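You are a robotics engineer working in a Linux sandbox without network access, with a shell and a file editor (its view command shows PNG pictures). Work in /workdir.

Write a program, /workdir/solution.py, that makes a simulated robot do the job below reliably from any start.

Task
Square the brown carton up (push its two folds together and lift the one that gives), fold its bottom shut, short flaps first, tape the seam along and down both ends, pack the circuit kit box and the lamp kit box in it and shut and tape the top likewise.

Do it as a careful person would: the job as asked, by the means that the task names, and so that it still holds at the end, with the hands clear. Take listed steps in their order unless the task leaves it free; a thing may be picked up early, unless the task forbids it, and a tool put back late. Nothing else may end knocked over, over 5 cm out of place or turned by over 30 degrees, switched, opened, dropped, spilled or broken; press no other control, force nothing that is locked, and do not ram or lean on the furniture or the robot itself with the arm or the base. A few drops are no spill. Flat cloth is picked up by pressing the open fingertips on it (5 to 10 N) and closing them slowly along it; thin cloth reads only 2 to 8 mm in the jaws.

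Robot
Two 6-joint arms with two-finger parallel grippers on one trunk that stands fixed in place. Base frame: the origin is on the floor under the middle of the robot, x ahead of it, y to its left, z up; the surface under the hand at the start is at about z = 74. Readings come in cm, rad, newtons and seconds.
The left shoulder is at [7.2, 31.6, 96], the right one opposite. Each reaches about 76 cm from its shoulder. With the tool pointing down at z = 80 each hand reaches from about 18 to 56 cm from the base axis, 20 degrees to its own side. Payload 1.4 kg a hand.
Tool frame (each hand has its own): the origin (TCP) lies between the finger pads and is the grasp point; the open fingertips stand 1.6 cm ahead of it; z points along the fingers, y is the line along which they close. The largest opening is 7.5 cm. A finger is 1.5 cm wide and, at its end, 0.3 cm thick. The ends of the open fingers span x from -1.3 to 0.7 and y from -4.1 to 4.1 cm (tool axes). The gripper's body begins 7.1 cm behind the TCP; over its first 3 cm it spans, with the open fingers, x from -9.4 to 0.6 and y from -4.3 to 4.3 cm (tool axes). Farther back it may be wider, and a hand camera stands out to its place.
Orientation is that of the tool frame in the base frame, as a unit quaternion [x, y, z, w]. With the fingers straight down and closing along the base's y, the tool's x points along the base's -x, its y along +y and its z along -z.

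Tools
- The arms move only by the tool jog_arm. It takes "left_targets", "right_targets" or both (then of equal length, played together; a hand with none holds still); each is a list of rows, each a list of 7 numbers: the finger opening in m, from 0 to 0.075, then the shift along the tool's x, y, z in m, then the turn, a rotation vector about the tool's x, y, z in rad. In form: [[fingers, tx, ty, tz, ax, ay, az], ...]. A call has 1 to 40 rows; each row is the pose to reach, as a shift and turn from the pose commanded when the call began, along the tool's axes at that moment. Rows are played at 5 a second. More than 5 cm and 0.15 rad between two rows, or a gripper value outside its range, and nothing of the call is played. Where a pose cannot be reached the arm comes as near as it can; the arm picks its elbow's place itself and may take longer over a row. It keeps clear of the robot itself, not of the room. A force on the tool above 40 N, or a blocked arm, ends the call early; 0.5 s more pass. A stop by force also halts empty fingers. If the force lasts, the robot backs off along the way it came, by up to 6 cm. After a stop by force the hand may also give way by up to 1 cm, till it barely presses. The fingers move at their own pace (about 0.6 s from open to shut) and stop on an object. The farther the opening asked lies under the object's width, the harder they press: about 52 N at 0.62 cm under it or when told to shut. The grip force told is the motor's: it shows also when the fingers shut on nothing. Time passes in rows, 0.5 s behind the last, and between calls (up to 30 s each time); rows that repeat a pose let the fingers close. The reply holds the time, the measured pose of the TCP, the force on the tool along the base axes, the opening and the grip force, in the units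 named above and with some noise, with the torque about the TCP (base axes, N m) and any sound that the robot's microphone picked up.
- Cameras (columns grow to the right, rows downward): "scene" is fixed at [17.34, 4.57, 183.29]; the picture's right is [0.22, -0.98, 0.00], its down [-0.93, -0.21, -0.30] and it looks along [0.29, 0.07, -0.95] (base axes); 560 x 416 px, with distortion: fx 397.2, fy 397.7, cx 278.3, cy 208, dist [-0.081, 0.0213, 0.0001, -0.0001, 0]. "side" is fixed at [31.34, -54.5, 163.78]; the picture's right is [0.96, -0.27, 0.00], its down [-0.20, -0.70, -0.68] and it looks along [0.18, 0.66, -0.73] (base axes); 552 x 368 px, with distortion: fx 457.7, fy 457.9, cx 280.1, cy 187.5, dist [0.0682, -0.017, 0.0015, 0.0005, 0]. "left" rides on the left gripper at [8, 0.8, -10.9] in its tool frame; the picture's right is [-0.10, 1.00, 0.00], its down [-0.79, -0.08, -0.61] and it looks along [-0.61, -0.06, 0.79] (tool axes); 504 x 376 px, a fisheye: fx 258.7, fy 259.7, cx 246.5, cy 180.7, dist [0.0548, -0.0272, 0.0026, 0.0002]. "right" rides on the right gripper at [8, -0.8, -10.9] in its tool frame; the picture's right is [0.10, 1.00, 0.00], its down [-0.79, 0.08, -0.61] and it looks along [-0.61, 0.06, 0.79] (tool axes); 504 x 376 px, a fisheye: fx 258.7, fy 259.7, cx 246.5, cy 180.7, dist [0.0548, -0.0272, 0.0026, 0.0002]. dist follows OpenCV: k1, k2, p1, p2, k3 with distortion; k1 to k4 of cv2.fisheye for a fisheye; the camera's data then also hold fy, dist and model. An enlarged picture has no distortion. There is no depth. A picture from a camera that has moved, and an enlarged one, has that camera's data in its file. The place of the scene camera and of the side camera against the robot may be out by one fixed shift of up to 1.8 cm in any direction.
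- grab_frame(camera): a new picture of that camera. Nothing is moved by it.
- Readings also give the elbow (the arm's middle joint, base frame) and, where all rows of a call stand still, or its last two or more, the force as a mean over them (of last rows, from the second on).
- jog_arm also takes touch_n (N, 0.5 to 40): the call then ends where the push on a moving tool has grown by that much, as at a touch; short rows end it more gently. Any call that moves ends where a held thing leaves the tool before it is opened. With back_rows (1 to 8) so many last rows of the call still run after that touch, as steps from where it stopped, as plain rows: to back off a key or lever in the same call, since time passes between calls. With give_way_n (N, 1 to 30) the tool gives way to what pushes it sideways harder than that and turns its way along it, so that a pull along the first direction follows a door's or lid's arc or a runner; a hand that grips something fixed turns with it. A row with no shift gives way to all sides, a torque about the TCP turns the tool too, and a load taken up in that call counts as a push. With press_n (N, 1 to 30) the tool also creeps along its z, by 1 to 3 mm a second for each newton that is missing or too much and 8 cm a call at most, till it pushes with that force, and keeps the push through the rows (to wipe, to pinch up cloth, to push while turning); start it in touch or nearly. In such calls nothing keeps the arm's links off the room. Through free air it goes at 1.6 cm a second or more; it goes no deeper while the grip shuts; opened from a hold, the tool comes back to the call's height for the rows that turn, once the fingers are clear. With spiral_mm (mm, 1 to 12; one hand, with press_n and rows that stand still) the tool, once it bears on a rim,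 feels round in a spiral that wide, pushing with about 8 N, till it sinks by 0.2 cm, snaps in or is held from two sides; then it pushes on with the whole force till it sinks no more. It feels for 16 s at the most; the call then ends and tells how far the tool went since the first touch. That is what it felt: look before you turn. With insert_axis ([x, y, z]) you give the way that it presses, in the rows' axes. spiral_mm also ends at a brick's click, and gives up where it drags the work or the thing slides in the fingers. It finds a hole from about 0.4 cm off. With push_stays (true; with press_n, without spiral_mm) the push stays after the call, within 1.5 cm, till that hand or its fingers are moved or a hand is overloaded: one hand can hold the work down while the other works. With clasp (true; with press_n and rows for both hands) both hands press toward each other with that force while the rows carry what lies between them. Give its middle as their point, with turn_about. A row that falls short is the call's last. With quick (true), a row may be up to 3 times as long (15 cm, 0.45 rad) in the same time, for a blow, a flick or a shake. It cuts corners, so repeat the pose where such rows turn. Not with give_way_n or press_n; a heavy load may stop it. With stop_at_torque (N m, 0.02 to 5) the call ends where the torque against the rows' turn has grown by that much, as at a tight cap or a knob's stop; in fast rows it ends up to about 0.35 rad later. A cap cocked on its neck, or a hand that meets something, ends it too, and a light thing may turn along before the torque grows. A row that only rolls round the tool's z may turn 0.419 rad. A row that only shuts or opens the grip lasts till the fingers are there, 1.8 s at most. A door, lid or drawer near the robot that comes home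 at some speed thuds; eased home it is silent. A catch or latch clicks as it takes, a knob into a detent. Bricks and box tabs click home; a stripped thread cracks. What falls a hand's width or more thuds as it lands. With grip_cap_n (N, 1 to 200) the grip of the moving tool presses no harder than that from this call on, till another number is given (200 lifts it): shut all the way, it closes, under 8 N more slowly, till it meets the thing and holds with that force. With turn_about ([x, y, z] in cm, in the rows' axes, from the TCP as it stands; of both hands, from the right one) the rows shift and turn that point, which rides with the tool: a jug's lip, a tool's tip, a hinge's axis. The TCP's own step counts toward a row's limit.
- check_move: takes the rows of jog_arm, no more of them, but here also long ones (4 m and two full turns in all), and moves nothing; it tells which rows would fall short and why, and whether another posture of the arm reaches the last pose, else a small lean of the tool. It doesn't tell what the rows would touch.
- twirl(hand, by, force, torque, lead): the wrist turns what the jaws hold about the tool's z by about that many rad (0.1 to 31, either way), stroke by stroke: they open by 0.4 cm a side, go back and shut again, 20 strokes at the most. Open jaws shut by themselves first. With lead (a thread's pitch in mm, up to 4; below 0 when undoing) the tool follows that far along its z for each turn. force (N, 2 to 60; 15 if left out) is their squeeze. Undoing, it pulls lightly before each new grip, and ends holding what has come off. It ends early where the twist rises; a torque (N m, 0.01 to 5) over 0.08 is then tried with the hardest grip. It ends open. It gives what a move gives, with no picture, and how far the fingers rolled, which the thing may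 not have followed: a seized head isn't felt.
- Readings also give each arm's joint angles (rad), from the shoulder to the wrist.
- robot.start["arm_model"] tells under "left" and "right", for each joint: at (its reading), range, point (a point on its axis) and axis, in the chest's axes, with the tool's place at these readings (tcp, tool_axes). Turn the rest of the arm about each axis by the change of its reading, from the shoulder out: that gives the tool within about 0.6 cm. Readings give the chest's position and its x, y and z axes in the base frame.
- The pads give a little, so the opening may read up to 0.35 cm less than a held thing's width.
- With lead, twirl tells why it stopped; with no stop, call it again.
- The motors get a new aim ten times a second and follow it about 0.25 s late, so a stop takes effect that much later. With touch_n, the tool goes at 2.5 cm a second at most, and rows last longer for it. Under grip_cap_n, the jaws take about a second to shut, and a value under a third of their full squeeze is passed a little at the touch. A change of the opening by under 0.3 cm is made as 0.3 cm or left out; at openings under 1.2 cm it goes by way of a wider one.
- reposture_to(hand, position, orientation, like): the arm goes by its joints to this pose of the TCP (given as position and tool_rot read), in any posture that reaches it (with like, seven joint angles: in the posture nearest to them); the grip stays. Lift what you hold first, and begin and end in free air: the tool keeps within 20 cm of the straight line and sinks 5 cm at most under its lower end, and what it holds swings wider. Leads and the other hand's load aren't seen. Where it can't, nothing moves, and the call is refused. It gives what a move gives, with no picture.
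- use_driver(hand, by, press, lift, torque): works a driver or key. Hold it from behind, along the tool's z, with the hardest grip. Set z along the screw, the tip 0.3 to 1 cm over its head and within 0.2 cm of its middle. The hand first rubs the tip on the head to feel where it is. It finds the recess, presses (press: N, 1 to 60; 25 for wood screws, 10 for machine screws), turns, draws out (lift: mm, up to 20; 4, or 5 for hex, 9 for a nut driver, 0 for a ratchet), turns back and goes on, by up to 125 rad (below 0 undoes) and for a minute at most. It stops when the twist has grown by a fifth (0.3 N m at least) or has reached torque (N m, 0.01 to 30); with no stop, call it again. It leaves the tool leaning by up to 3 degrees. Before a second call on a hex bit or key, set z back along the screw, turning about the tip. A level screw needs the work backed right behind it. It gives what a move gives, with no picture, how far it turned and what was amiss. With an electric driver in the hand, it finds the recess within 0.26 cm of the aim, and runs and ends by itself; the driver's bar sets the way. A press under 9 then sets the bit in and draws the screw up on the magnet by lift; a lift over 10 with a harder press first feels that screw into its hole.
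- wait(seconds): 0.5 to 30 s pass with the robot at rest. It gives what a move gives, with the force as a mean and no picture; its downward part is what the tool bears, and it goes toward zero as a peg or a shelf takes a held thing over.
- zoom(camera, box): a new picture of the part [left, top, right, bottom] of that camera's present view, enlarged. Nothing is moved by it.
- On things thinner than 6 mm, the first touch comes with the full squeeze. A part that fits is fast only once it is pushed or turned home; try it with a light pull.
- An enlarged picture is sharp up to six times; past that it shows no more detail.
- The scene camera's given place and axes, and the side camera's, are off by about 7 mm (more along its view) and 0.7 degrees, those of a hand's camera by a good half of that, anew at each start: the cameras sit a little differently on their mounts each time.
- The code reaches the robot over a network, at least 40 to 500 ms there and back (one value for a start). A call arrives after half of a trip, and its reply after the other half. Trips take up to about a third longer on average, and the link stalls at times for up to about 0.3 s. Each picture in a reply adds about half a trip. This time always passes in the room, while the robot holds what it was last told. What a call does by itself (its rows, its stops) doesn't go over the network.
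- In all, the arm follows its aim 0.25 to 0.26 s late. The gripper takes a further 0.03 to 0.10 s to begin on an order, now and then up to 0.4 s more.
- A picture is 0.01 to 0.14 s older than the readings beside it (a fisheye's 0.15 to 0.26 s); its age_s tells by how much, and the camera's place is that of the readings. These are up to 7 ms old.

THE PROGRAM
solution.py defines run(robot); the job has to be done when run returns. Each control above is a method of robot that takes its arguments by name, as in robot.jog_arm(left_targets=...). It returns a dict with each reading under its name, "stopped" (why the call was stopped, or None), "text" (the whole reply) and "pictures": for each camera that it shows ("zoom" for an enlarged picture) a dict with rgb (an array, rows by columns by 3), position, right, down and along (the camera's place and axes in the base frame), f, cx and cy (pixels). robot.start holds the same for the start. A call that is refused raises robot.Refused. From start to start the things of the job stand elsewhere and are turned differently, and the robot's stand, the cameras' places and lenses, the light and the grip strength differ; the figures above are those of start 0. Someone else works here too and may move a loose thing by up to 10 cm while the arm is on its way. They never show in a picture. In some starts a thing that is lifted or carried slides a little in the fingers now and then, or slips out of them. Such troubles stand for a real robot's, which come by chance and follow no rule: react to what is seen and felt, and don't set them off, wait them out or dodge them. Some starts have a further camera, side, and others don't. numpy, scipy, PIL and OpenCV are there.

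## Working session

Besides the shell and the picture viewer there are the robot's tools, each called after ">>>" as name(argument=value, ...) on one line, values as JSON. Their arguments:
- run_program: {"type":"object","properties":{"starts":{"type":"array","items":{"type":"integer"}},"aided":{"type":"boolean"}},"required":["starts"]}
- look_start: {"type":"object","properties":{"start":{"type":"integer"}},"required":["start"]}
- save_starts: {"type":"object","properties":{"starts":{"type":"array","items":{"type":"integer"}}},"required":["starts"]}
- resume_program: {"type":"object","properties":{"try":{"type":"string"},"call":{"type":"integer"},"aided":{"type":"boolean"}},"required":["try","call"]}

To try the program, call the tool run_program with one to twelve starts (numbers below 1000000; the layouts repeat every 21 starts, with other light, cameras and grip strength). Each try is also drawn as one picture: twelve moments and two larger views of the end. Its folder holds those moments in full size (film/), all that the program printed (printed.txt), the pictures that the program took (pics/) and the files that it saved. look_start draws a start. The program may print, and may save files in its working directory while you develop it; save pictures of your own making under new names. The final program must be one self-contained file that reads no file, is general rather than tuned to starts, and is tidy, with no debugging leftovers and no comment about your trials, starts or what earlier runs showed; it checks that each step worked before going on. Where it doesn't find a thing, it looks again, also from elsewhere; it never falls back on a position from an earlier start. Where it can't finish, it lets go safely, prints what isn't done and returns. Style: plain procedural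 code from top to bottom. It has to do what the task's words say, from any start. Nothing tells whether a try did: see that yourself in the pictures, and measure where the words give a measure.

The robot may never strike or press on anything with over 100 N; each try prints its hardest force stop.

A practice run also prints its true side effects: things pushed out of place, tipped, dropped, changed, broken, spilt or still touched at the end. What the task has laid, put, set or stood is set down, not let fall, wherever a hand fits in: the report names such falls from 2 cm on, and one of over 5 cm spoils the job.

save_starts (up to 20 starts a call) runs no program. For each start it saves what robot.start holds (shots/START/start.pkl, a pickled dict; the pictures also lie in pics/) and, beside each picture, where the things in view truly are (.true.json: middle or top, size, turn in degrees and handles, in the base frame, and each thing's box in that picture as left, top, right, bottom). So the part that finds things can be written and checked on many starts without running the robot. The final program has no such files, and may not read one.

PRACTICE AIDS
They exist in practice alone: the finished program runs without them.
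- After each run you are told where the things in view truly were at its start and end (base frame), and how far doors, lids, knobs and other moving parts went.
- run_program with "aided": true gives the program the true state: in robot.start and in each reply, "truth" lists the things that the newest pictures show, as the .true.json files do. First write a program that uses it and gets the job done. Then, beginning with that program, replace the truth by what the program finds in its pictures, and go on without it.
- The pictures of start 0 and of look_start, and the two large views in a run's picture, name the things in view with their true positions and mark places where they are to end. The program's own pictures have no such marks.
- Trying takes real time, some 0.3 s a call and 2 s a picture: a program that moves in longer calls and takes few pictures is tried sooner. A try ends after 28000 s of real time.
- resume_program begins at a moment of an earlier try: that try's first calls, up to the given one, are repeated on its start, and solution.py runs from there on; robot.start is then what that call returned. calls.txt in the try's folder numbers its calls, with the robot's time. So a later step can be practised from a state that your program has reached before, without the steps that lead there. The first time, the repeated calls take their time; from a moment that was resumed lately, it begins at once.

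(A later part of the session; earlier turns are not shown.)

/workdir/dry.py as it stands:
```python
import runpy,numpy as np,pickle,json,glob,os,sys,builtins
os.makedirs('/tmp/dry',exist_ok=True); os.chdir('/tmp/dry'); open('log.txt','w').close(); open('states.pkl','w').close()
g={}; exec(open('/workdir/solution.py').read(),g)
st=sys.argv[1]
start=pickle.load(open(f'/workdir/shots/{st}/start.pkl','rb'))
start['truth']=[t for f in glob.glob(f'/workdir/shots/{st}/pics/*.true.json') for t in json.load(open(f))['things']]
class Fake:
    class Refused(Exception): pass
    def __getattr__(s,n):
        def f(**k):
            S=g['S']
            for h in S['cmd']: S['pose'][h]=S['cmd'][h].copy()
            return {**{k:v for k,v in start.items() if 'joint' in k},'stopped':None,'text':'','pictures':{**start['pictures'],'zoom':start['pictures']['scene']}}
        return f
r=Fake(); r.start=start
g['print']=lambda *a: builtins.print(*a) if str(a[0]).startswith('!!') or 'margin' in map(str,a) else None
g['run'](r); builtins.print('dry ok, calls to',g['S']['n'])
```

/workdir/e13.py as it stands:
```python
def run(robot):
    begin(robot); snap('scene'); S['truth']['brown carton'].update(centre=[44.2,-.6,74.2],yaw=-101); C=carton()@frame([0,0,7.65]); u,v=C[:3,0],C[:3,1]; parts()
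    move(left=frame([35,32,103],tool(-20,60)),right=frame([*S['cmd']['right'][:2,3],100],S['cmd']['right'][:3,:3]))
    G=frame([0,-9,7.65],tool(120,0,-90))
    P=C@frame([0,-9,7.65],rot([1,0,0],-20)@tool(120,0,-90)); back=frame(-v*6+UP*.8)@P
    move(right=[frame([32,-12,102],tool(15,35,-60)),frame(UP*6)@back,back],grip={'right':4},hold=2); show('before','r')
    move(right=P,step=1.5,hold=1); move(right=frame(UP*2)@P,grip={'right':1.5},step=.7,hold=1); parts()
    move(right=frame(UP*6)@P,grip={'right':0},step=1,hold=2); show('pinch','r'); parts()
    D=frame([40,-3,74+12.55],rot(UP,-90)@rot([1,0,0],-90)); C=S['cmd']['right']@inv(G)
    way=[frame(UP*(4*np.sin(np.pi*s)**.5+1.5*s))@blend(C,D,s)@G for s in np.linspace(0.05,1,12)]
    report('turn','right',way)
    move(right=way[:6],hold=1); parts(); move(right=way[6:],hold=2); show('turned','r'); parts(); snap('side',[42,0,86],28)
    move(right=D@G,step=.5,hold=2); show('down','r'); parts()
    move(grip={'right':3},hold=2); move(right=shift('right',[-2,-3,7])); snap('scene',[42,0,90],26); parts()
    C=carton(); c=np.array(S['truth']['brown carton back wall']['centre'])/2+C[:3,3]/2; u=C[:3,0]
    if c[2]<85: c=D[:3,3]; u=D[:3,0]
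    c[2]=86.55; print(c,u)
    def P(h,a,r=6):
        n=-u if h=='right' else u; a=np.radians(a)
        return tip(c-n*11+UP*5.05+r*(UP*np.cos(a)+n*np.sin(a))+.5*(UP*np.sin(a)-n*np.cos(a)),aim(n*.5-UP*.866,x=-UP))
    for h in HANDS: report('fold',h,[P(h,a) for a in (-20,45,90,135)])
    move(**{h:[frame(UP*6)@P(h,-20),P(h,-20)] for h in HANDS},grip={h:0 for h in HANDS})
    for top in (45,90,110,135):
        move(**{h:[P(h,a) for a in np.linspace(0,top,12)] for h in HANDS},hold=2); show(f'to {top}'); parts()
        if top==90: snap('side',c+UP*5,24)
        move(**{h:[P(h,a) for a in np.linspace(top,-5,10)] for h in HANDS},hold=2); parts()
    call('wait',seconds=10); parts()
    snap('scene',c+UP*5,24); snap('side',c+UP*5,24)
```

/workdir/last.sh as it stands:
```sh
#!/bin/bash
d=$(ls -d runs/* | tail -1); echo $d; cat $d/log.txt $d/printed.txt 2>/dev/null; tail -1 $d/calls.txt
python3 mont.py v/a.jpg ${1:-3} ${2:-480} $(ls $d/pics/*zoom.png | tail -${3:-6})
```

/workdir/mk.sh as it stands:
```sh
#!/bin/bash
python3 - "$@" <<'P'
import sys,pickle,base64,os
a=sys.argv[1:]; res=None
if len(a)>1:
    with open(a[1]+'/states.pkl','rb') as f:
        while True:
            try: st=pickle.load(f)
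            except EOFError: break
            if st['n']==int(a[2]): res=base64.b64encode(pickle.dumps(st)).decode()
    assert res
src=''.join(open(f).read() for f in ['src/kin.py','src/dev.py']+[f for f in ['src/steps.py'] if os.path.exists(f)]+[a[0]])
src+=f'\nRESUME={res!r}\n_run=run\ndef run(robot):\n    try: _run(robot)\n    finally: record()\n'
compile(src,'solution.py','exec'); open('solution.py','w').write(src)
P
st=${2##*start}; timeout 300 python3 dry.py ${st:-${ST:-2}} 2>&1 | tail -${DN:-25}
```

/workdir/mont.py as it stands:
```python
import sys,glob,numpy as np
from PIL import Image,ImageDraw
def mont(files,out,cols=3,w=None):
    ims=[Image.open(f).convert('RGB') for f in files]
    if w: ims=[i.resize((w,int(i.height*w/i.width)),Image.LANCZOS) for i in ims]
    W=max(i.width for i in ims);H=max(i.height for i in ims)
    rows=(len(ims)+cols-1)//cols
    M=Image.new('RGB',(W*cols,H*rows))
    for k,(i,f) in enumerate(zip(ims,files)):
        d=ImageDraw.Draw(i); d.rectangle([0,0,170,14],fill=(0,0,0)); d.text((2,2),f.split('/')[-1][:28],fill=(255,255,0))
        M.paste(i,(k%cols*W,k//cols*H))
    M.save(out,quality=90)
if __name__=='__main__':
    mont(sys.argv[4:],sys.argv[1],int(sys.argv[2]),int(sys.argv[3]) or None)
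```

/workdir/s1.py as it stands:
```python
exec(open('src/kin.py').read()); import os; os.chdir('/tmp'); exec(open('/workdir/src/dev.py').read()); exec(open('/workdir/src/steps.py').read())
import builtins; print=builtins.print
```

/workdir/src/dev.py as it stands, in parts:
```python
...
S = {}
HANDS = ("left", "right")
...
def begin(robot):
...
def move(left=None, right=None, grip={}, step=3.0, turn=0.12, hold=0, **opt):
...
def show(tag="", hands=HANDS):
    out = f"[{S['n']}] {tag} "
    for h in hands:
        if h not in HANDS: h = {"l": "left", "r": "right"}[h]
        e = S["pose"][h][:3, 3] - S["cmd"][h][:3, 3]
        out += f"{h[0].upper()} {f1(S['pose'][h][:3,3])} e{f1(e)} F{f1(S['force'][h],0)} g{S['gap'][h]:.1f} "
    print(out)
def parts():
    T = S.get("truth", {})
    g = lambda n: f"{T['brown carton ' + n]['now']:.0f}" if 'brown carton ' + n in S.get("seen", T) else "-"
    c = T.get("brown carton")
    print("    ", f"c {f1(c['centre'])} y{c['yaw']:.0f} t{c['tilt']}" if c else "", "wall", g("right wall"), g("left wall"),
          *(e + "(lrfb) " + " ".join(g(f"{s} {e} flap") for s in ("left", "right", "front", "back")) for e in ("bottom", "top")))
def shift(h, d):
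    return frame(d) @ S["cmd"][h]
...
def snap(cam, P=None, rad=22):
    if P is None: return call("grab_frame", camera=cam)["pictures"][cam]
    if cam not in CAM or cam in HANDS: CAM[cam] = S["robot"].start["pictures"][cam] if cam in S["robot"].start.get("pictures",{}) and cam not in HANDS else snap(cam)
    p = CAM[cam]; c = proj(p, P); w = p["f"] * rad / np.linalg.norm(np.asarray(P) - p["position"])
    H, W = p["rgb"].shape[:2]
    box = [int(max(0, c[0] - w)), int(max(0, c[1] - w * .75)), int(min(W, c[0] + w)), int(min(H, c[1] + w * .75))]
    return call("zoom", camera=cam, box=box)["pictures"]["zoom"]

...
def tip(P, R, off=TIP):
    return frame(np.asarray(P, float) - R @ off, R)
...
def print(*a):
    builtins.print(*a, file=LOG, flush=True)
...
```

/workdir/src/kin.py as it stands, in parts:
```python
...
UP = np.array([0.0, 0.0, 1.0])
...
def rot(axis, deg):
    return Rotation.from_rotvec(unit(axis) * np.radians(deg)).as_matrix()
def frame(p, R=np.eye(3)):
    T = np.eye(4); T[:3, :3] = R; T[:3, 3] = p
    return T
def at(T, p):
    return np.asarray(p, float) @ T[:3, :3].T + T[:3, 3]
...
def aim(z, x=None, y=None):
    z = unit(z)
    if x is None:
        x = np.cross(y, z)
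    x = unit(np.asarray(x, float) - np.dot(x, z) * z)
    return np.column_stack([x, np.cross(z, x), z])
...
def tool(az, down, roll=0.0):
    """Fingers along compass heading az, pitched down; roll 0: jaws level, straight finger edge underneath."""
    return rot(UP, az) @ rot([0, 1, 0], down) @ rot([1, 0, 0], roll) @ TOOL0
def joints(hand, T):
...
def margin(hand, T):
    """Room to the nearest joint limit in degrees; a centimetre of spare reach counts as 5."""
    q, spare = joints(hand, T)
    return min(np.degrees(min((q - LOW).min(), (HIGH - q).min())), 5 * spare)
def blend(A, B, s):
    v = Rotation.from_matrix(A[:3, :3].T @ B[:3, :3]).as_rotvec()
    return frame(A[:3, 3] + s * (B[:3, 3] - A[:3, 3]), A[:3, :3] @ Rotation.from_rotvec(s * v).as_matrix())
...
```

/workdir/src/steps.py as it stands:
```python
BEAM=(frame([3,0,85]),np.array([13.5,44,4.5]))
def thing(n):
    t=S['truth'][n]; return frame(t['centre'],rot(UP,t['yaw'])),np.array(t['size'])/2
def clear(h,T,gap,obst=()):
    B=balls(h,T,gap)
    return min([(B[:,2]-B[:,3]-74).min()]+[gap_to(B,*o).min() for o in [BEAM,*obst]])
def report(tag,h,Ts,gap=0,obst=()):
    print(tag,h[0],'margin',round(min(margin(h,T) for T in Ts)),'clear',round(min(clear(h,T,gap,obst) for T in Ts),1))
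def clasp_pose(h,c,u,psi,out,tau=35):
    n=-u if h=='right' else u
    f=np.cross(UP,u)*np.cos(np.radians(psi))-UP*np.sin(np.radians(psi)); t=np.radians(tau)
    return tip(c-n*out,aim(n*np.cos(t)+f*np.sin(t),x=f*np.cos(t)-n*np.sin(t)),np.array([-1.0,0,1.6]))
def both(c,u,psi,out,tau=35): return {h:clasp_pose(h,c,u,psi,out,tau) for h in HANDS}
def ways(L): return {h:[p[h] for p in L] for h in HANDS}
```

View /workdir/v/a.jpg

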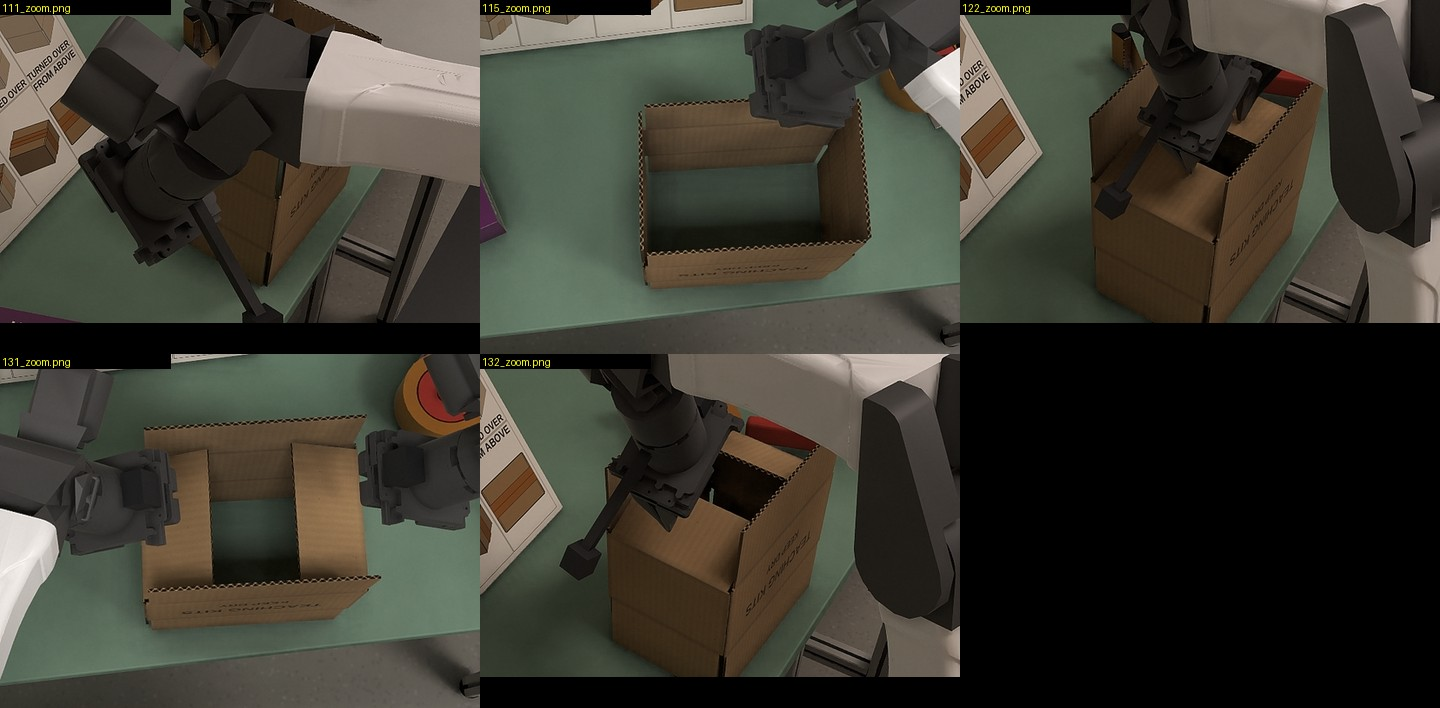

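```bash
cd /workdir
cat >> src/steps.py <<'E'
def gun_at(W,s,h,lean,side=0):
    l=np.radians(lean)
    return W@frame([s,side,h],aim([0,1,0],x=[-np.sin(l),0,-np.cos(l)]))
def gun_grasp(p,flip=0,along=-19.5): return frame([along,3.6,0],tool(0,p,180*flip))
E
cat > /tmp/t.py <<'E'
exec(open('s1.py').read())
path=[(-12.4,-5,10),(-12.4,0,15),(-11,1.2,20),(0,1.2,35),(11,1.2,48),(12.4,-5,52),(14,-5,20)]
for p,flip in ((45,0),(55,0),(70,0),(90,0),(60,1),(90,1)):
  for yaw in (90,120,150,180,210):
    best=[]
    for x in (36,40,44,48,52,56):
      for y in (-20,-14,-8,-2,4,10):
        Ts=[gun_at(frame([x,y,z],rot(UP,yaw)),*k)@gun_grasp(p,flip) for z in (92.3,85.3) for k in path]
        m=min(margin('right',T) for T in Ts)
        if m>0: best.append((round(min(m,6*min(clear('right',T,2) for T in Ts))),x,y))
    best.sort(reverse=True)
    if best: print(p,flip,yaw,len([b for b in best if b[0]>8]),best[:5])
for p,flip in ((45,0),(55,0),(70,0),(90,0),(60,1),(90,1)):
  print(p,flip,[round(margin('right',frame([x,y,76.9],rot(UP,a))@frame([14.15,-5.2,0])@gun_grasp(p,flip))) for x,y,a in ((58.6,-46,10),(57.6,-35,24),(45.4,-39.6,10),(54,-36,35),(34.3,-50.8,-15),(36.8,-47.4,-24),(48,-26,-13),(53.3,-19.6,31),(53.6,-20,-6))])
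E
python3 /tmp/t.py
```

```text
60 1 120 18 [(35, 52, -20), (32, 52, -14), (31, 48, -20), (28, 48, -14), (26, 48, -8)]
60 1 150 23 [(21, 44, 4), (21, 44, -2), (21, 44, -8), (21, 44, -14), (21, 40, 10)]
60 1 180 2 [(15, 36, 4), (9, 36, -2), (7, 40, -2), (5, 36, 10), (4, 36, -8)]
90 1 90 11 [(31, 56, -20), (29, 52, -14), (29, 52, -20), (23, 48, -14), (22, 48, -20)]
90 1 120 26 [(37, 56, -2), (31, 52, 4), (31, 52, -2), (28, 56, -8), (26, 52, -8)]
90 1 150 11 [(25, 52, 10), (20, 56, 4), (20, 48, 10), (18, 52, 4), (16, 48, 4)]
90 1 180 0 [(5, 44, 10), (3, 40, 10), (1, 48, 4), (-1, 36, 10)]
45 0 [63, 60, 33, 52, 20, 14, 31, 50, 47]
55 0 [55, 67, 42, 60, 28, 23, 40, 60, 57]
70 0 [29, 43, 56, 51, 41, 38, 55, 65, 68]
90 0 [-7, 8, 47, 23, 55, 55, 46, 26, 30]
60 1 [-26, -22, -24, -4, -23, -48, -38, -35, -40]
90 1 [-28, -25, -29, -10, -30, -51, -41, -37, -42]
```

```bash
cd /workdir && cat > /tmp/t.py <<'E'
exec(open('s1.py').read())
path=[(-12.4,-5,15),(-12.4,0,20),(-11,1.2,25),(0,1.2,35),(11,1.2,48),(12.4,-5,52),(14,-5,25)]
for hand in HANDS:
 for p,flip in ((35,0),(45,0),(55,0),(70,0)):
  for yaw in range(0,360,15):
    best=[]
    for x in (32,36,40,44,48,52,56):
      for y in range(-26,27,6):
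        Ts=[gun_at(frame([x,y,z],rot(UP,yaw)),*k)@gun_grasp(p,flip) for z in (92.3,85.3) for k in path]
        m=min(margin(hand,T) for T in Ts)
        if m>-10: best.append((round(min(m,6*min(clear(hand,T,2) for T in Ts))),x,y))
    best.sort(reverse=True)
    if best and best[0][0]>-5: print(hand,p,flip,yaw,len([b for b in best if b[0]>8]),best[:5])
for yaw,x,y in ((225,44,-8),(180,44,-8),(255,40,-8)):
  print(yaw)
  for k in path: print(np.degrees(joints('right',gun_at(frame([x,y,92.3],rot(UP,yaw)),*k)@gun_grasp(45))[0]).round())
E
python3 /tmp/t.py
```

```text
left 35 0 105 0 [(-3, 32, -2), (-6, 36, -2), (-8, 40, -2)]
left 35 0 135 0 [(-2, 48, 16), (-5, 44, 16), (-10, 44, 10)]
left 35 0 150 0 [(0, 44, 22), (-7, 48, 22)]
left 45 0 105 0 [(-2, 40, -2), (-2, 36, -2), (-4, 32, -2), (-8, 44, -2)]
left 45 0 120 0 [(5, 36, 4), (0, 40, 4), (-6, 44, 10), (-6, 44, 4), (-8, 48, 10)]
left 45 0 135 0 [(-1, 40, 16), (-2, 48, 16), (-6, 40, 10), (-8, 44, 10), (-9, 52, 22)]
left 45 0 150 0 [(5, 44, 22), (-5, 48, 22)]
left 55 0 105 0 [(-4, 40, -2), (-4, 32, -2), (-6, 36, -2), (-7, 36, 4), (-8, 44, -2)]
left 55 0 120 0 [(5, 36, 4), (-3, 44, 4), (-3, 40, 4), (-7, 48, 10), (-7, 44, 10)]
left 55 0 135 0 [(4, 40, 16), (-3, 44, 16), (-5, 52, 16), (-5, 48, 16), (-7, 48, 22)]
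left 55 0 150 0 [(5, 44, 22), (-5, 48, 22)]
left 70 0 120 0 [(-2, 48, 4), (-2, 40, 4), (-3, 44, 4), (-6, 36, 10), (-6, 36, 4)]
left 70 0 135 0 [(-1, 52, 16), (-6, 40, 16), (-7, 48, 16), (-7, 44, 16), (-9, 56, 16)]
right 35 0 195 0 [(-4, 40, -2), (-6, 40, -8)]
right 35 0 210 0 [(2, 32, -2), (-5, 32, 4)]
right 45 0 165 0 [(3, 44, -26), (-2, 48, -20), (-3, 48, -26), (-7, 52, -14), (-7, 52, -20)]
right 45 0 180 0 [(-1, 44, -14), (-2, 44, -8), (-5, 44, -20), (-8, 48, -8), (-10, 48, -2)]
right 45 0 195 0 [(5, 36, -8), (0, 40, -8), (-1, 40, -2), (-5, 36, -2), (-6, 36, 4)]
right 45 0 210 0 [(0, 32, 4), (0, 32, -2)]
right 55 0 165 0 [(4, 44, -26), (0, 48, -26), (-3, 52, -20), (-6, 48, -20), (-7, 52, -14)]
right 55 0 180 0 [(-2, 44, -14), (-3, 48, -8), (-6, 48, -2), (-6, 44, -8), (-6, 44, -20)]
right 55 0 195 0 [(3, 36, -8), (1, 40, -8), (-2, 40, 4), (-4, 40, -2), (-5, 36, 4)]
right 55 0 210 0 [(-1, 32, -2), (-3, 32, 4), (-6, 32, 10)]
right 70 0 165 0 [(3, 48, -26), (2, 44, -26), (-2, 52, -20)]
right 70 0 180 0 [(-2, 48, -8), (-3, 44, -14), (-6, 48, -14), (-6, 40, -14), (-6, 36, -14)]
right 70 0 195 0 [(-3, 40, 4), (-5, 40, -2), (-5, 40, -8), (-6, 36, -8), (-10, 36, 4)]
225
[ 18.  65.  14. 114.  45.  51.]
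[ 17.  60.  14. 117.  47.  49.]
[ 15.  58.  14. 117.  50.  45.]
[  3.  36.  48. 112.  53.  25.]
[-19.  15.  91. 115.  52. -15.]
[-24.  17. 107. 103.  51. -25.]
[ -8.  21.  83. 107.  42.  15.]
180
[  9.  43.  45.  69.  42. 101.]
[  9.  37.  45.  70.  41. 101.]
[ 10.  24.  65.  58.  40. 102.]
[ 16. -14. 113.  36.  35. 106.]
[ 40. -55. 142.  32.  12. 116.]
[ 52. -67. 161.  22.   0. 119.]
[ 25. -35. 134.  40.  31. 116.]
255
[ 28.  66.  14. 130.  38.  26.]
[ 26.  62.  14. 134.  40.  21.]
[ 23.  61.  14. 136.  42.  15.]
[  7.  60.  14. 148.  40.  -8.]
[-14.  63.  14. 159.  32. -38.]
[-18.  54.  51. 135.  31. -44.]
[ -5.  61.  17. 147.  25. -11.]
```

```bash
cd /workdir && cat > /tmp/t.py <<'E'
exec(open('s1.py').read())
path=[(-12.4,-5,(0,32)),(-12.4,0,(0,40)),(0,1.2,(0,80)),(11,1.2,(20,80)),(12.4,-5,(45,80)),(14,-5,(24,25))]
def score(hand,W,G):
    out=[]
    for s,h,(a,b) in path:
        out.append(max((min(margin(hand,T),6*clear(hand,T,2)) if margin(hand,T)>0 else margin(hand,T),l) for l in np.linspace(a,b,5) for T in [gun_at(W,s,h,l)@G]))
    return out
for p,flip,yaws in ((45,0,(165,180,190,200)),(60,0,(165,180,190,200)),(60,1,(150,165,180)),(75,1,(150,165))):
  for yaw in yaws:
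    row=[]
    for x in (40,44,48,52):
      b=max((min(min(score('right',frame([x,y,z],rot(UP,yaw)),gun_grasp(p,flip)))[0] for z in (92.3,85.3)),y) for y in range(-26,11,6))
      row.append((x,round(b[0]),b[1]))
    print(p,flip,yaw,row)
E
python3 /tmp/t.py
cat > top.py <<'E'
import sys,json,pickle,glob,numpy as np,cv2
tiles=[]
for s in sys.argv[2:]:
    d=pickle.load(open(f'shots/{s}/start.pkl','rb')); p=d['pictures']['scene']; k=3.2
    Y,X=np.meshgrid(np.arange(70,-70,-1/k),np.arange(100,10,-1/k)); P=np.stack([X,Y,0*X+74],-1)-p['position']
    w=P@p['along']; a,b=(P@p['right'])/w,(P@p['down'])/w; r2=a*a+b*b; g=1+p['dist'][0]*r2+p['dist'][1]*r2*r2
    im=cv2.remap(np.ascontiguousarray(p['rgb'][...,::-1]),(p['cx']+p['f']*a*g).astype('f4'),(p['cy']+p['f']*b*g).astype('f4'),1); im=cv2.convertScaleAbs(im,alpha=1.4)
    for x in range(20,100,10):
        for y in range(-60,70,10): cv2.circle(im,(int((70-y)*k),int((100-x)*k)),2 if (x,y)==(50,0) else 1,(0,255,255) if x==50 or y==0 else (255,255,255),-1)
    cv2.putText(im,s,(4,16),0,.6,(0,255,255),2); tiles.append(im)
while len(tiles)%4: tiles.append(0*tiles[0])
cv2.imwrite(sys.argv[1],np.vstack([np.hstack(tiles[i:i+4]) for i in range(0,len(tiles),4)]))
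E
python3 top.py v/a.jpg 0 1 2 3 4 5 6 7 8 9 10 11 12 13 14 15 16 17 18 19
```

```text
45 0 165 [(40, -18, -20), (44, 10, -26), (48, 9, -26), (52, 11, -26)]
45 0 180 [(40, -1, -14), (44, 10, -20), (48, 17, -20), (52, 19, -20)]
45 0 190 [(40, 7, -8), (44, 14, -14), (48, 20, -14), (52, 9, -8)]
45 0 200 [(40, 10, -2), (44, 16, -8), (48, 10, -8), (52, -8, -8)]
60 0 165 [(40, -4, -26), (44, 9, -26), (48, 8, -26), (52, 11, -26)]
60 0 180 [(40, 3, -14), (44, 4, -14), (48, 14, -20), (52, 16, -14)]
60 0 190 [(40, 4, -8), (44, 10, -8), (48, 17, -8), (52, 6, -2)]
60 0 200 [(40, 11, -2), (44, 19, -2), (48, 2, -2), (52, -17, -2)]
60 1 150 [(40, 29, 10), (44, 30, 10), (48, 41, 4), (52, 51, -2)]
60 1 165 [(40, 29, 10), (44, 32, 10), (48, 41, 4), (52, 31, 4)]
60 1 180 [(40, 30, 10), (44, 34, 10), (48, 25, 4), (52, 20, -2)]
75 1 150 [(40, 13, 10), (44, 24, 10), (48, 39, 10), (52, 45, 10)]
75 1 165 [(40, 15, 10), (44, 30, 10), (48, 37, 10), (52, 34, 10)]
```

View /workdir/v/a.jpg

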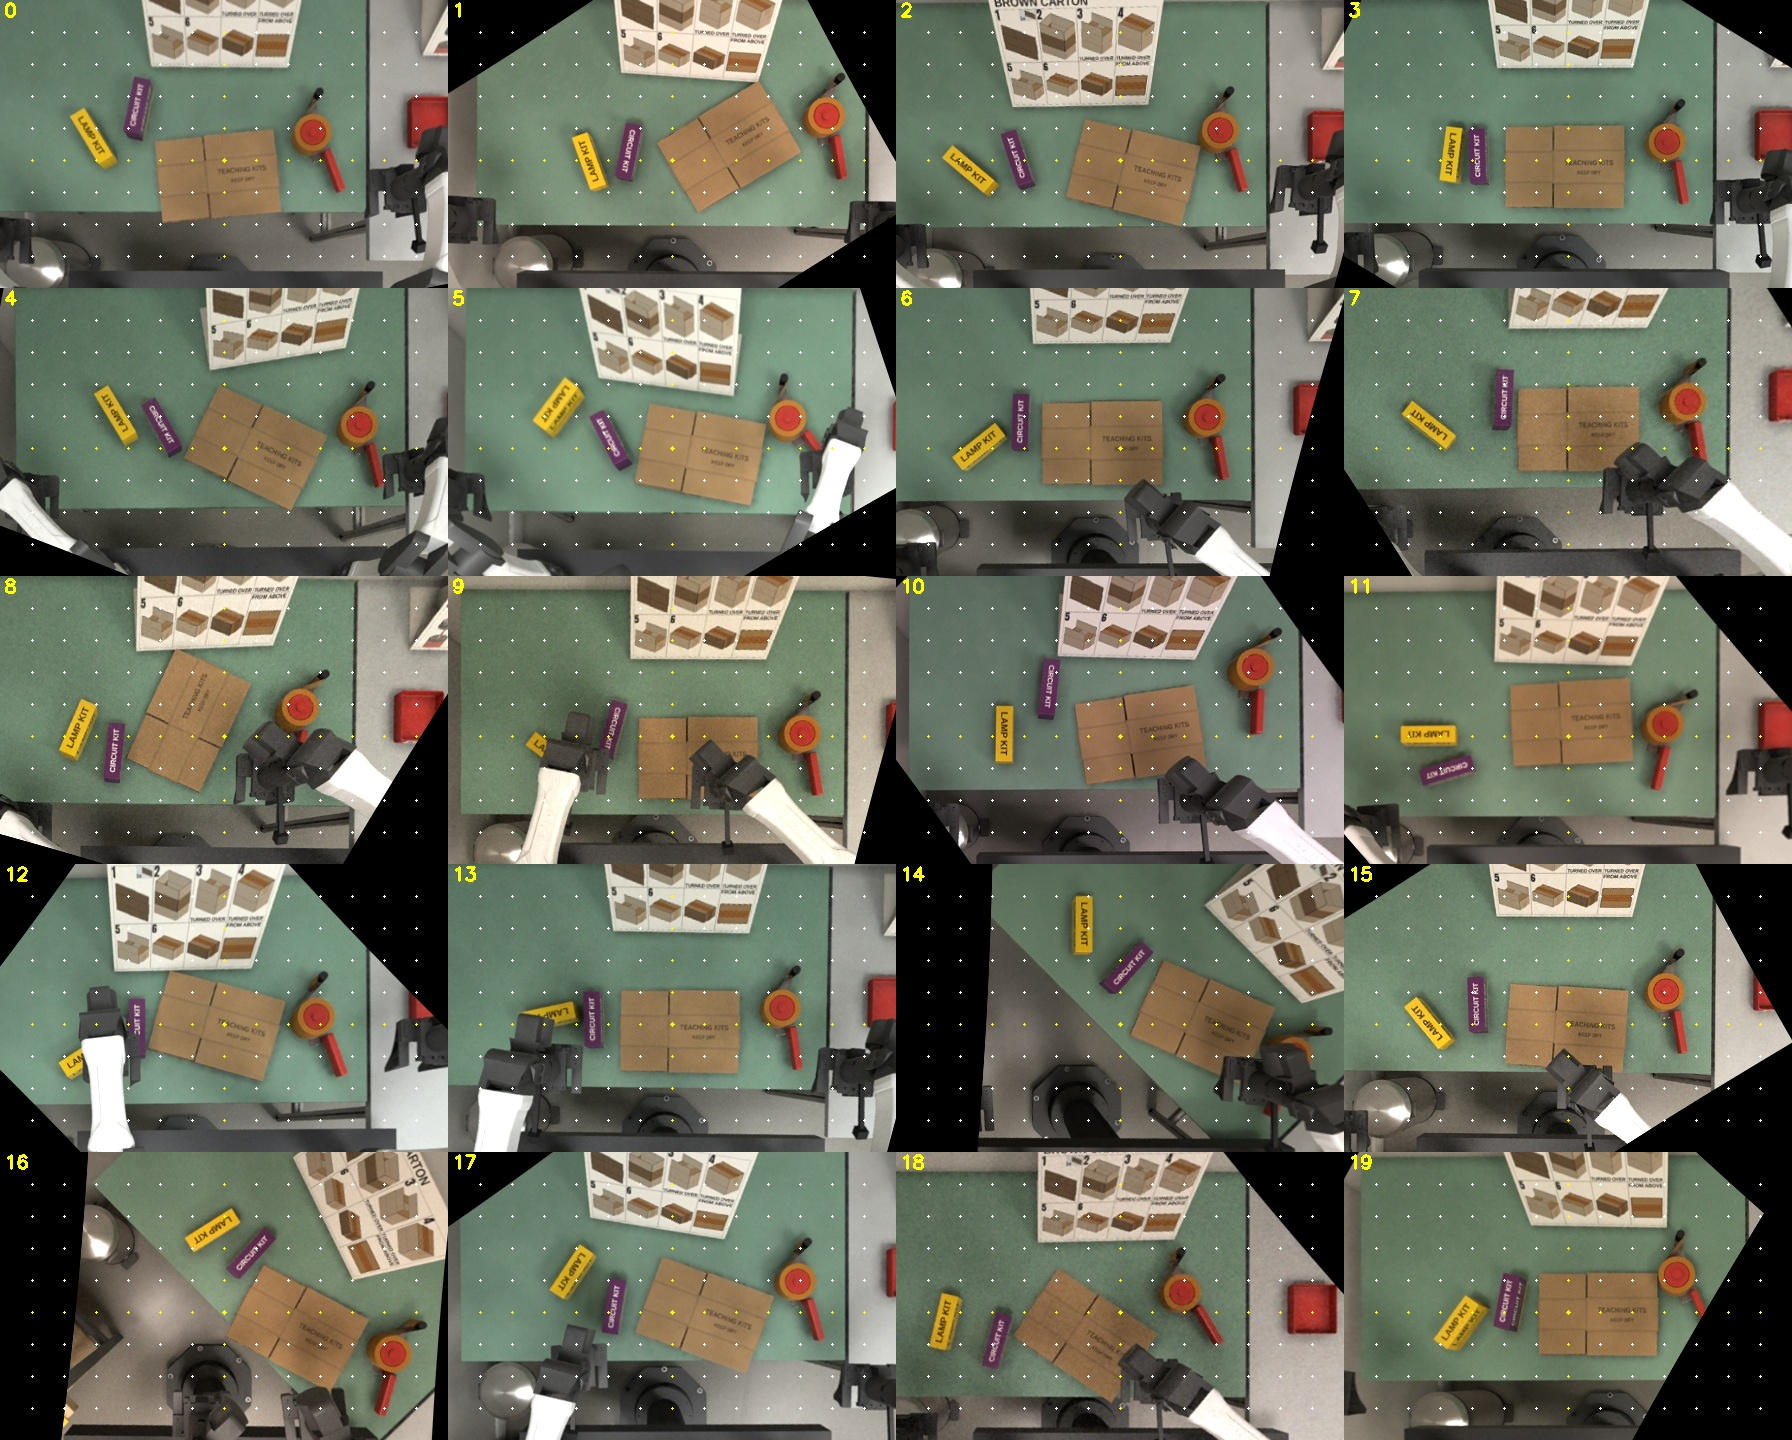

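```bash
cd /workdir
cat >> src/steps.py <<'E'
def cframe():
    a,b=S['truth']['brown carton'],S['truth']['brown carton back wall']
    return (np.array(a['centre'])+b['centre'])/2,a['yaw']
def work(z,yaw0):
    c,y=cframe(); y+=180*round((yaw0-y)/180)
    return frame([c[0],c[1],z],rot(UP,y))
def flap_tip(W,side,a,r,s,R,off=.4):
    a=np.radians(a)
    return tip(at(W,[s,side*(7.6-r*np.sin(a)+off*np.cos(a)),-.2+r*np.cos(a)+off*np.sin(a)]),R,np.array([.5,0,1.6]))
E
cat > e14.py <<'E'
def run(robot):
    begin(robot); snap('scene'); S['truth']['brown carton'].update(centre=[33.4,-.6,86.6],yaw=-93); S['truth']['brown carton back wall'].update(centre=[48.7,-1.9,86.6])
    W=work(92.3,270); G=frame([0,7.65,3.3],tool(180,55))
    P=W@G; a=frame(W[:3,:3]@[2,0,6])
    move(left=[shift('left',[0,2,4]),frame([40,20,103],tool(-50,40))],right=[shift('right',[0,-2,5]),a@P],grip={'right':3}); move(right=P,hold=1); move(grip={'right':0},hold=3); show('pinch','r')
    W2=frame([47,-10,92.3],rot(UP,190))
    move(right=[frame(UP*1.5)@blend(W,W2,s)@G for s in np.linspace(0,1,6)],hold=1); move(right=W2@G,hold=2); move(grip={'right':3},hold=2)
    move(right=frame(W2[:3,:3]@[2,0,6])@W2@G); snap('scene',[47,-8,90],26); parts()
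    W=work(92.3,190)
    if abs(W[1,3]+10)>4: W=W2
    S['mem']['W']=W; print(W[:3,3])
    RL,RR=tool(-70,18),tool(60,50)
    def P(a): return dict(left=flap_tip(W,-1,a,6,0,RL),right=flap_tip(W,1,a,5,-2.5,RR))
    move(**{h:[frame(UP*5)@P(-25)[h],P(-25)[h]] for h in HANDS},grip={'left':0,'right':0},hold=1)
    for top in (30,60,80,90):
        move(**ways([P(a) for a in np.linspace(top-10 if top>60 else top-30,top,5)]),step=.7,hold=2); show(f'to {top}'); parts()
    snap('scene',W[:3,3],22); snap('side',W[:3,3],22)
    move(right=flap_tip(W,1,90,5,-8,RR),step=1.5); move(left=flap_tip(W,-1,90,10,0,RL,.6),step=1); move(left=flap_tip(W,-1,90,10,0,RL,-1.5),step=.5,hold=2); show('held'); parts()
    move(right=shift('right',[0,-6,8]),hold=2); show('alone'); parts(); snap('scene',W[:3,3],22); snap('side',W[:3,3],22); snap('right')
E
./mk.sh e14.py runs/023_start2 100
```

```text
!! [101] right margin 1.2 clear 21.4 [ 26.  51.  25.  86.  30. -56.]
dry ok, calls to 123
```

```bash
cd /workdir && sed -i "s/right=\[shift('right',\[0,-2,5\]),a@P\]/right=[frame(a[:3,3]+[-5,-2,0])@P,a@P]/" e14.py && ./mk.sh e14.py runs/023_start2 100
```

```text
!! [101] right margin 1.2 clear 21.4 [ 26.  51.  25.  86.  30. -56.]
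dry ok, calls to 123
```

>>> resume_program(try="runs/023_start2", call=100, aided=true)

```text
start 2: the program ran to its end; ended at 230 s after 23 calls; force stops 0; side effects: carton is still touched; carton front bottom is still touched; picture: runs/024_start2/film.png
truly, at the start (base frame, cm): brown carton middle [48.0, 4.7, 74.2], turned -104.0 degrees; circuit kit box middle [49.1, 32.3, 77.2], turned 18.0 degrees; brown carton inside top [43.6, 5.8, 81.8], turned -104.0 degrees; lamp kit box middle [45.8, 46.6, 77.2], turned -130.0 degrees; red tape gun middle [54.0, -29.7, 76.9], turned 16.0 degrees; brown carton right bottom flap middle [35.2, -11.1, 74.4], turned to -0.0 degrees (shut 90.0, open 0.0); brown carton right wall middle [43.4, -13.2, 74.4], turned to 2.0 degrees (shut 90.0, open 0.0); brown carton back bottom flap middle [35.7, -7.6, 75.1], turned to 0.0 degrees (shut 90.0, open 0.0); brown carton back wall middle [44.3, -9.8, 75.1], turned to 178.0 degrees (shut 90.0, open 0.0); brown carton back top flap middle [52.9, -12.0, 75.1], turned to 0.0 degrees (shut 90.0, open 0.0); scrap tray middle [56.5, -63.0, 75.5], turned -90.0 degrees
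truly, at the end (base frame, cm): brown carton middle [43.9, 0.5, 86.6], turned -157.0 degrees; circuit kit box middle [49.1, 32.3, 77.2], turned 18.0 degrees; brown carton inside top [46.9, -6.5, 91.1], turned -157.0 degrees; lamp kit box middle [45.8, 46.6, 77.2], turned -130.0 degrees; brown carton back bottom flap middle [49.9, -13.5, 95.5], turned to 1.3 degrees (shut 90.0, open 0.0); brown carton right bottom flap middle [39.9, -9.6, 92.7], turned to 68.9 degrees (shut 90.0, open 0.0); brown carton back wall middle [49.9, -13.6, 86.6], turned to 90.4 degrees (shut 90.0, open 0.0); brown carton left bottom flap middle [54.1, -3.4, 93.1], turned to 62.6 degrees (shut 90.0, open 0.0); brown carton front bottom flap middle [44.0, 0.2, 95.5], turned to 5.0 degrees (shut 90.0, open 0.0); brown carton right wall middle [36.6, -11.0, 86.6], turned to 89.6 degrees (shut 90.0, open 0.0); brown carton left wall middle [57.2, -2.1, 86.6], turned to 89.6 degrees (shut 90.0, open 0.0); brown carton back top flap middle [49.9, -13.5, 77.8], turned to 2.0 degrees (shut 90.0, open 0.0); brown carton right top flap middle [36.6, -10.9, 78.2], turned to 0.0 degrees (shut 90.0, open 0.0); brown carton front top flap middle [43.9, 0.6, 77.8], turned to -1.1 degrees (shut 90.0, open 0.0); brown carton left top flap middle [57.2, -2.1, 78.2], turned to 0.0 degrees (shut 90.0, open 0.0); red tape gun middle [54.0, -30.1, 76.9], turned 17.0 degrees
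truly, parts that move: brown carton right bottom flap turns from 90 (shut) to 0 (open) degrees: -0 at the start, -0 to 130.9 on the way, 68.9 at the end; brown carton right wall turns from 90 (shut) to 0 (open) degrees: 2 at the start, 2 to 90.8 on the way, 89.6 at the end; brown carton back bottom flap turns from 90 (shut) to 0 (open) degrees: 0 at the start, -4.4 to 6.3 on the way, 1.3 at the end; brown carton back wall turns from 90 (shut) to 0 (open) degrees: 178 at the start, 89.2 to 178 on the way, 90.4 at the end; brown carton back top flap turns from 90 (shut) to 0 (open) degrees: 0 at the start, -0.2 to 2 on the way, 2 at the end; brown carton left wall turns from 90 (shut) to 0 (open) degrees: 90.8 at the start, 86.4 to 90.8 on the way, 89.6 at the end; brown carton left bottom flap turns from 90 (shut) to 0 (open) degrees: 0 at the start, 0 to 119.9 on the way, 62.6 at the end; brown carton left top flap turns from 90 (shut) to 0 (open) degrees: 0 at the start, 0 to 0 on the way, 0 at the end
```

```bash
cd /workdir && ./last.sh 3 480 5
```

```text
runs/024_start2
!! [101] right margin 1.2 clear 21.4 [ 26.  51.  25.  86.  30. -56.]
[104] pinch R 48.7,-2.0,94.9 e-0.0,-0.3,-0.7 F0,-2,1 g0.2 
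     c 46.9,-2.0,86.6 y-171 t90 wall 88 88 bottom(lrfb) 63 69 -1 -2 top(lrfb) 0 0 1 -0
[47.85 -9.6  92.3 ]
[111] to 30 L 46.5,-3.0,98.6 e-0.1,0.4,0.2 F-6,4,1 g0.0 R 51.0,-15.1,97.6 e0.2,0.1,-0.6 F8,-0,2 g0.0 
     c 45.9,0.7,86.6 y-168 t90 wall 88 88 bottom(lrfb) 63 69 -1 1 top(lrfb) 0 0 1 -0
[112] to 60 L 46.9,-5.3,96.6 e-0.1,0.5,0.2 F-5,4,0 g0.0 R 50.7,-13.2,96.1 e0.2,-0.0,-0.4 F2,0,2 g0.0 
     c 45.2,2.6,86.6 y-166 t90 wall 88 88 bottom(lrfb) 62 69 -1 2 top(lrfb) 0 0 2 -0
[113] to 80 L 47.1,-6.3,94.9 e-0.0,0.2,0.4 F-0,1,3 g0.0 R 50.6,-12.5,94.7 e0.1,-0.0,-0.2 F1,-2,3 g0.0 
     c 44.8,3.5,86.6 y-165 t90 wall 88 88 bottom(lrfb) 62 69 -1 2 top(lrfb) 0 0 2 -0
[114] to 90 L 47.1,-6.4,94.0 e-0.0,0.3,0.5 F0,0,2 g0.0 R 50.5,-12.4,93.8 e0.1,-0.0,-0.3 F-0,-2,4 g0.0 
     c 44.7,3.9,86.6 y-165 t90 wall 88 88 bottom(lrfb) 62 69 -1 2 top(lrfb) 0 0 2 -0
[119] held L 48.0,-10.8,93.4 e0.3,-0.1,1.9 F-4,4,10 g0.0 R 56.7,-11.9,93.8 e0.8,-0.4,-0.3 F-4,-4,0 g0.0 
     c 43.9,0.6,86.6 y-157 t90 wall 90 90 bottom(lrfb) 63 69 5 6 top(lrfb) 0 0 -1 2
[120] alone L 48.1,-10.8,93.5 e0.3,-0.1,1.9 F-3,3,9 g0.0 R 56.1,-17.5,101.9 e0.2,-0.0,-0.2 F-11,-1,-5 g0.0 
     c 43.9,0.5,86.6 y-157 t90 wall 90 90 bottom(lrfb) 63 69 5 1 top(lrfb) 0 0 -1 2
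123 229.8 s grab_frame
```

View /workdir/v/a.jpg

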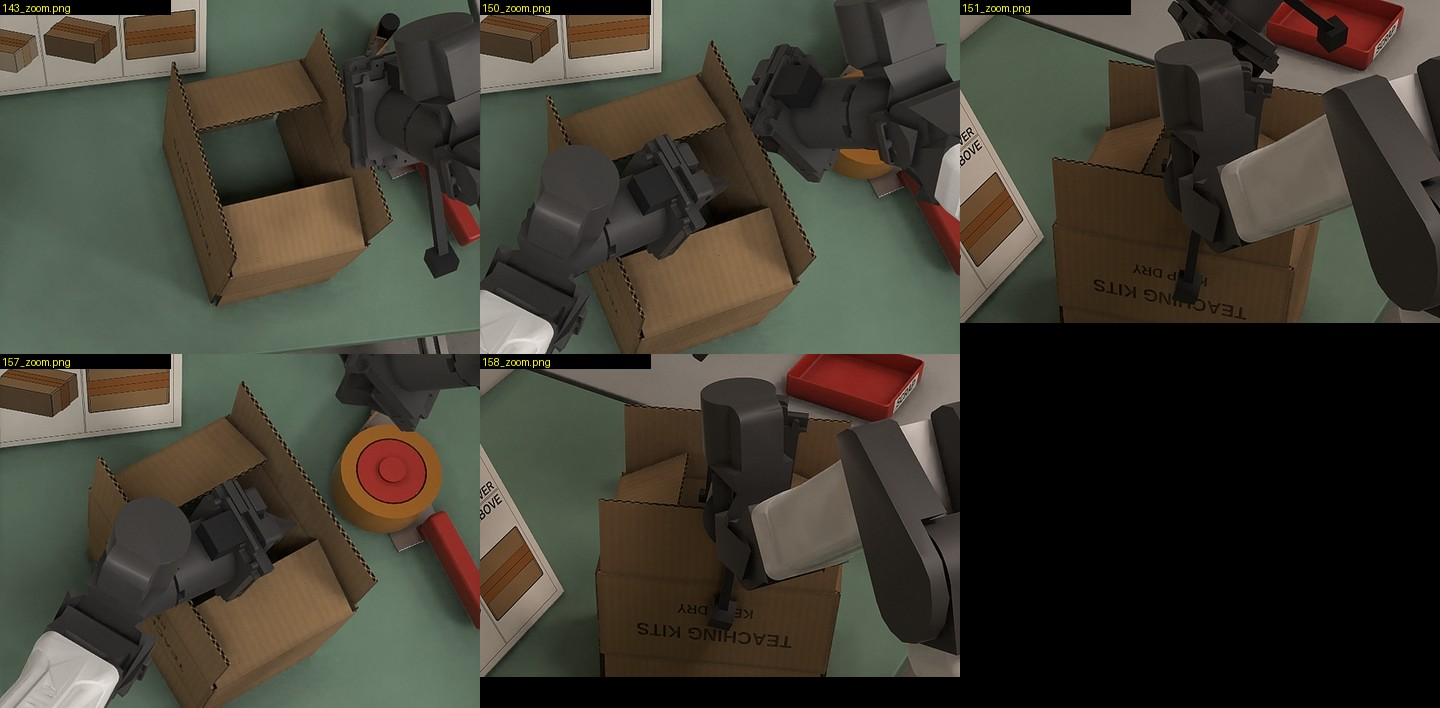

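```bash
cd /workdir && python3 - <<'P'
s=open('e14.py').read()
a=s.index("    begin(robot)"); b=s.index("    W=work(92.3,190)")
s=s[:a]+"    begin(robot); snap('scene'); W2=frame([47,-10,92.3],rot(UP,190))\n"+s[b:]
s=s.replace("flap_tip(W,-1,a,6,0,RL),right=flap_tip(W,1,a,5,-2.5,RR)","flap_tip(W,-1,a,3.5+max(a,0)/45,0,RL),right=flap_tip(W,1,a,4+max(a,0)/90,-1,RR)").replace("P(-25)","P(-40)").replace("frame(UP*5)","frame(UP*6)")
open('e15.py','w').write(s)
P
sed -n 108,110p runs/024_start2/calls.txt; ./mk.sh e15.py runs/024_start2 109
```

```text
108 207.7 s jog_arm
109 207.9 s zoom
110 210.8 s jog_arm
dry ok, calls to 124
```

>>> resume_program(try="runs/024_start2", call=109, aided=true)

```text
start 2: the program ran to its end; ended at 229 s after 15 calls; force stops 0; side effects: carton back bottom is still touched; carton front bottom is still touched; picture: runs/025_start2/film.png
truly, at the start (base frame, cm): brown carton middle [48.0, 4.7, 74.2], turned -104.0 degrees; circuit kit box middle [49.1, 32.3, 77.2], turned 18.0 degrees; brown carton inside top [43.6, 5.8, 81.8], turned -104.0 degrees; lamp kit box middle [45.8, 46.6, 77.2], turned -130.0 degrees; red tape gun middle [54.0, -29.7, 76.9], turned 16.0 degrees; brown carton right bottom flap middle [35.2, -11.1, 74.4], turned to -0.0 degrees (shut 90.0, open 0.0); brown carton right wall middle [43.4, -13.2, 74.4], turned to 2.0 degrees (shut 90.0, open 0.0); brown carton back bottom flap middle [35.7, -7.6, 75.1], turned to 0.0 degrees (shut 90.0, open 0.0); brown carton back wall middle [44.3, -9.8, 75.1], turned to 178.0 degrees (shut 90.0, open 0.0); brown carton back top flap middle [52.9, -12.0, 75.1], turned to 0.0 degrees (shut 90.0, open 0.0); scrap tray middle [56.5, -63.0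, 75.5], turned -90.0 degrees
truly, at the end (base frame, cm): brown carton middle [49.7, -10.6, 86.6], turned -120.0 degrees; circuit kit box middle [49.1, 32.3, 77.2], turned 18.0 degrees; brown carton inside top [54.7, -13.7, 93.3], turned -120.0 degrees; lamp kit box middle [45.8, 46.6, 77.2], turned -130.0 degrees; brown carton front bottom flap middle [47.3, -9.7, 95.1], turned to 5.1 degrees (shut 90.0, open 0.0); brown carton back bottom flap middle [59.2, -16.8, 99.7], turned to 6.3 degrees (shut 90.0, open 0.0); brown carton right bottom flap middle [50.4, -20.2, 94.4], turned to 68.9 degrees (shut 90.0, open 0.0); brown carton back wall middle [62.2, -18.0, 91.5], turned to 90.5 degrees (shut 90.0, open 0.0); brown carton left bottom flap middle [57.9, -6.8, 95.5], turned to 63.6 degrees (shut 90.0, open 0.0); brown carton right wall middle [50.5, -24.0, 88.5], turned to 89.5 degrees (shut 90.0, open 0.0); brown carton front top flap middle [52.4, -11.6, 78.2], turned to -0.4 degrees (shut 90.0, open 0.0); brown carton left wall middle [61.5, -4.6, 89.6], turned to 89.5 degrees (shut 90.0, open 0.0); brown carton right top flap middle [53.1, -24.9, 80.4], turned to 2.1 degrees (shut 90.0, open 0.0); brown carton back top flap middle [64.9, -19.0, 83.1], turned to 1.3 degrees (shut 90.0, open 0.0); brown carton left top flap middle [64.0, -5.6, 81.6], turned to 1.3 degrees (shut 90.0, open 0.0); red tape gun middle [55.4, -34.5, 76.9], turned -7.0 degrees
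truly, parts that move: brown carton right bottom flap turns from 90 (shut) to 0 (open) degrees: -0 at the start, -0 to 69.1 on the way, 68.9 at the end; brown carton right wall turns from 90 (shut) to 0 (open) degrees: 2 at the start, 2 to 90.1 on the way, 89.5 at the end; brown carton back bottom flap turns from 90 (shut) to 0 (open) degrees: 0 at the start, -2.1 to 6.8 on the way, 6.3 at the end; brown carton back wall turns from 90 (shut) to 0 (open) degrees: 178 at the start, 89.9 to 178 on the way, 90.5 at the end; brown carton back top flap turns from 90 (shut) to 0 (open) degrees: 0 at the start, -0.5 to 6.2 on the way, 1.3 at the end; brown carton left bottom flap turns from 90 (shut) to 0 (open) degrees: 62.9 at the start, 62.6 to 64.4 on the way, 63.6 at the end; brown carton left wall turns from 90 (shut) to 0 (open) degrees: 88.1 at the start, 87.8 to 90.1 on the way, 89.5 at the end; brown carton front bottom flap turns from 90 (shut) to 0 (open) degrees: -1.1 at the start, -1.1 to 6.7 on the way, 5.1 at the end
```

```bash
cd /workdir && ./last.sh 4 400 4
```

```text
runs/025_start2
[47.85 -9.6  92.3 ]
[112] to 30 L 46.5,-1.7,96.9 e0.0,0.9,0.1 F-8,13,1 g0.0 R 51.0,-17.9,97.0 e1.6,-2.2,-0.6 F7,-10,1 g0.0 
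     c 47.2,-2.7,86.6 y-168 t90 wall 90 90 bottom(lrfb) 63 69 5 6 top(lrfb) 0 0 0 -0
[113] to 60 L 47.2,-3.7,96.7 e0.4,1.0,0.8 F-13,24,8 g0.0 R 53.5,-18.6,96.8 e4.4,-4.9,0.5 F10,-22,8 g0.0 
     c 47.8,-4.4,86.6 y-160 t90 wall 90 90 bottom(lrfb) 63 69 6 7 top(lrfb) 0 0 -2 2
[114] to 80 L 47.9,-5.1,96.4 e0.9,0.8,2.0 F-16,29,12 g0.0 R 55.1,-19.0,96.6 e6.2,-6.2,1.7 F11,-29,10 g0.0 
     c 48.2,-5.6,86.6 y-154 t90 wall 90 90 bottom(lrfb) 63 69 6 7 top(lrfb) 0 0 -4 4
[115] to 90 L 48.2,-5.6,96.2 e1.2,0.6,2.8 F-12,27,15 g0.0 R 55.8,-19.2,96.4 e6.8,-6.6,2.4 F11,-31,16 g0.0 
     c 48.4,-6.1,86.6 y-152 t90 wall 90 90 bottom(lrfb) 64 69 6 7 top(lrfb) 0 0 -5 6
[120] held L 45.8,-11.7,93.4 e-1.9,-1.0,1.8 F-12,5,11 g0.0 R 62.0,-12.9,97.0 e6.1,-1.4,2.9 F10,-7,10 g0.0 
     c 45.0,-9.3,86.6 y-101 t90 wall 90 90 bottom(lrfb) 64 69 6 7 top(lrfb) 1 0 -2 4
[121] alone L 46.5,-10.9,92.0 e-1.2,-0.2,0.4 F-4,1,2 g0.0 R 57.9,-17.6,102.7 e2.1,-0.2,0.6 F-5,-0,-3 g0.0 
     c 49.7,-10.6,86.6 y-120 t71 wall 90 90 bottom(lrfb) 64 69 5 6 top(lrfb) 1 2 -0 1
124 228.6 s grab_frame
```

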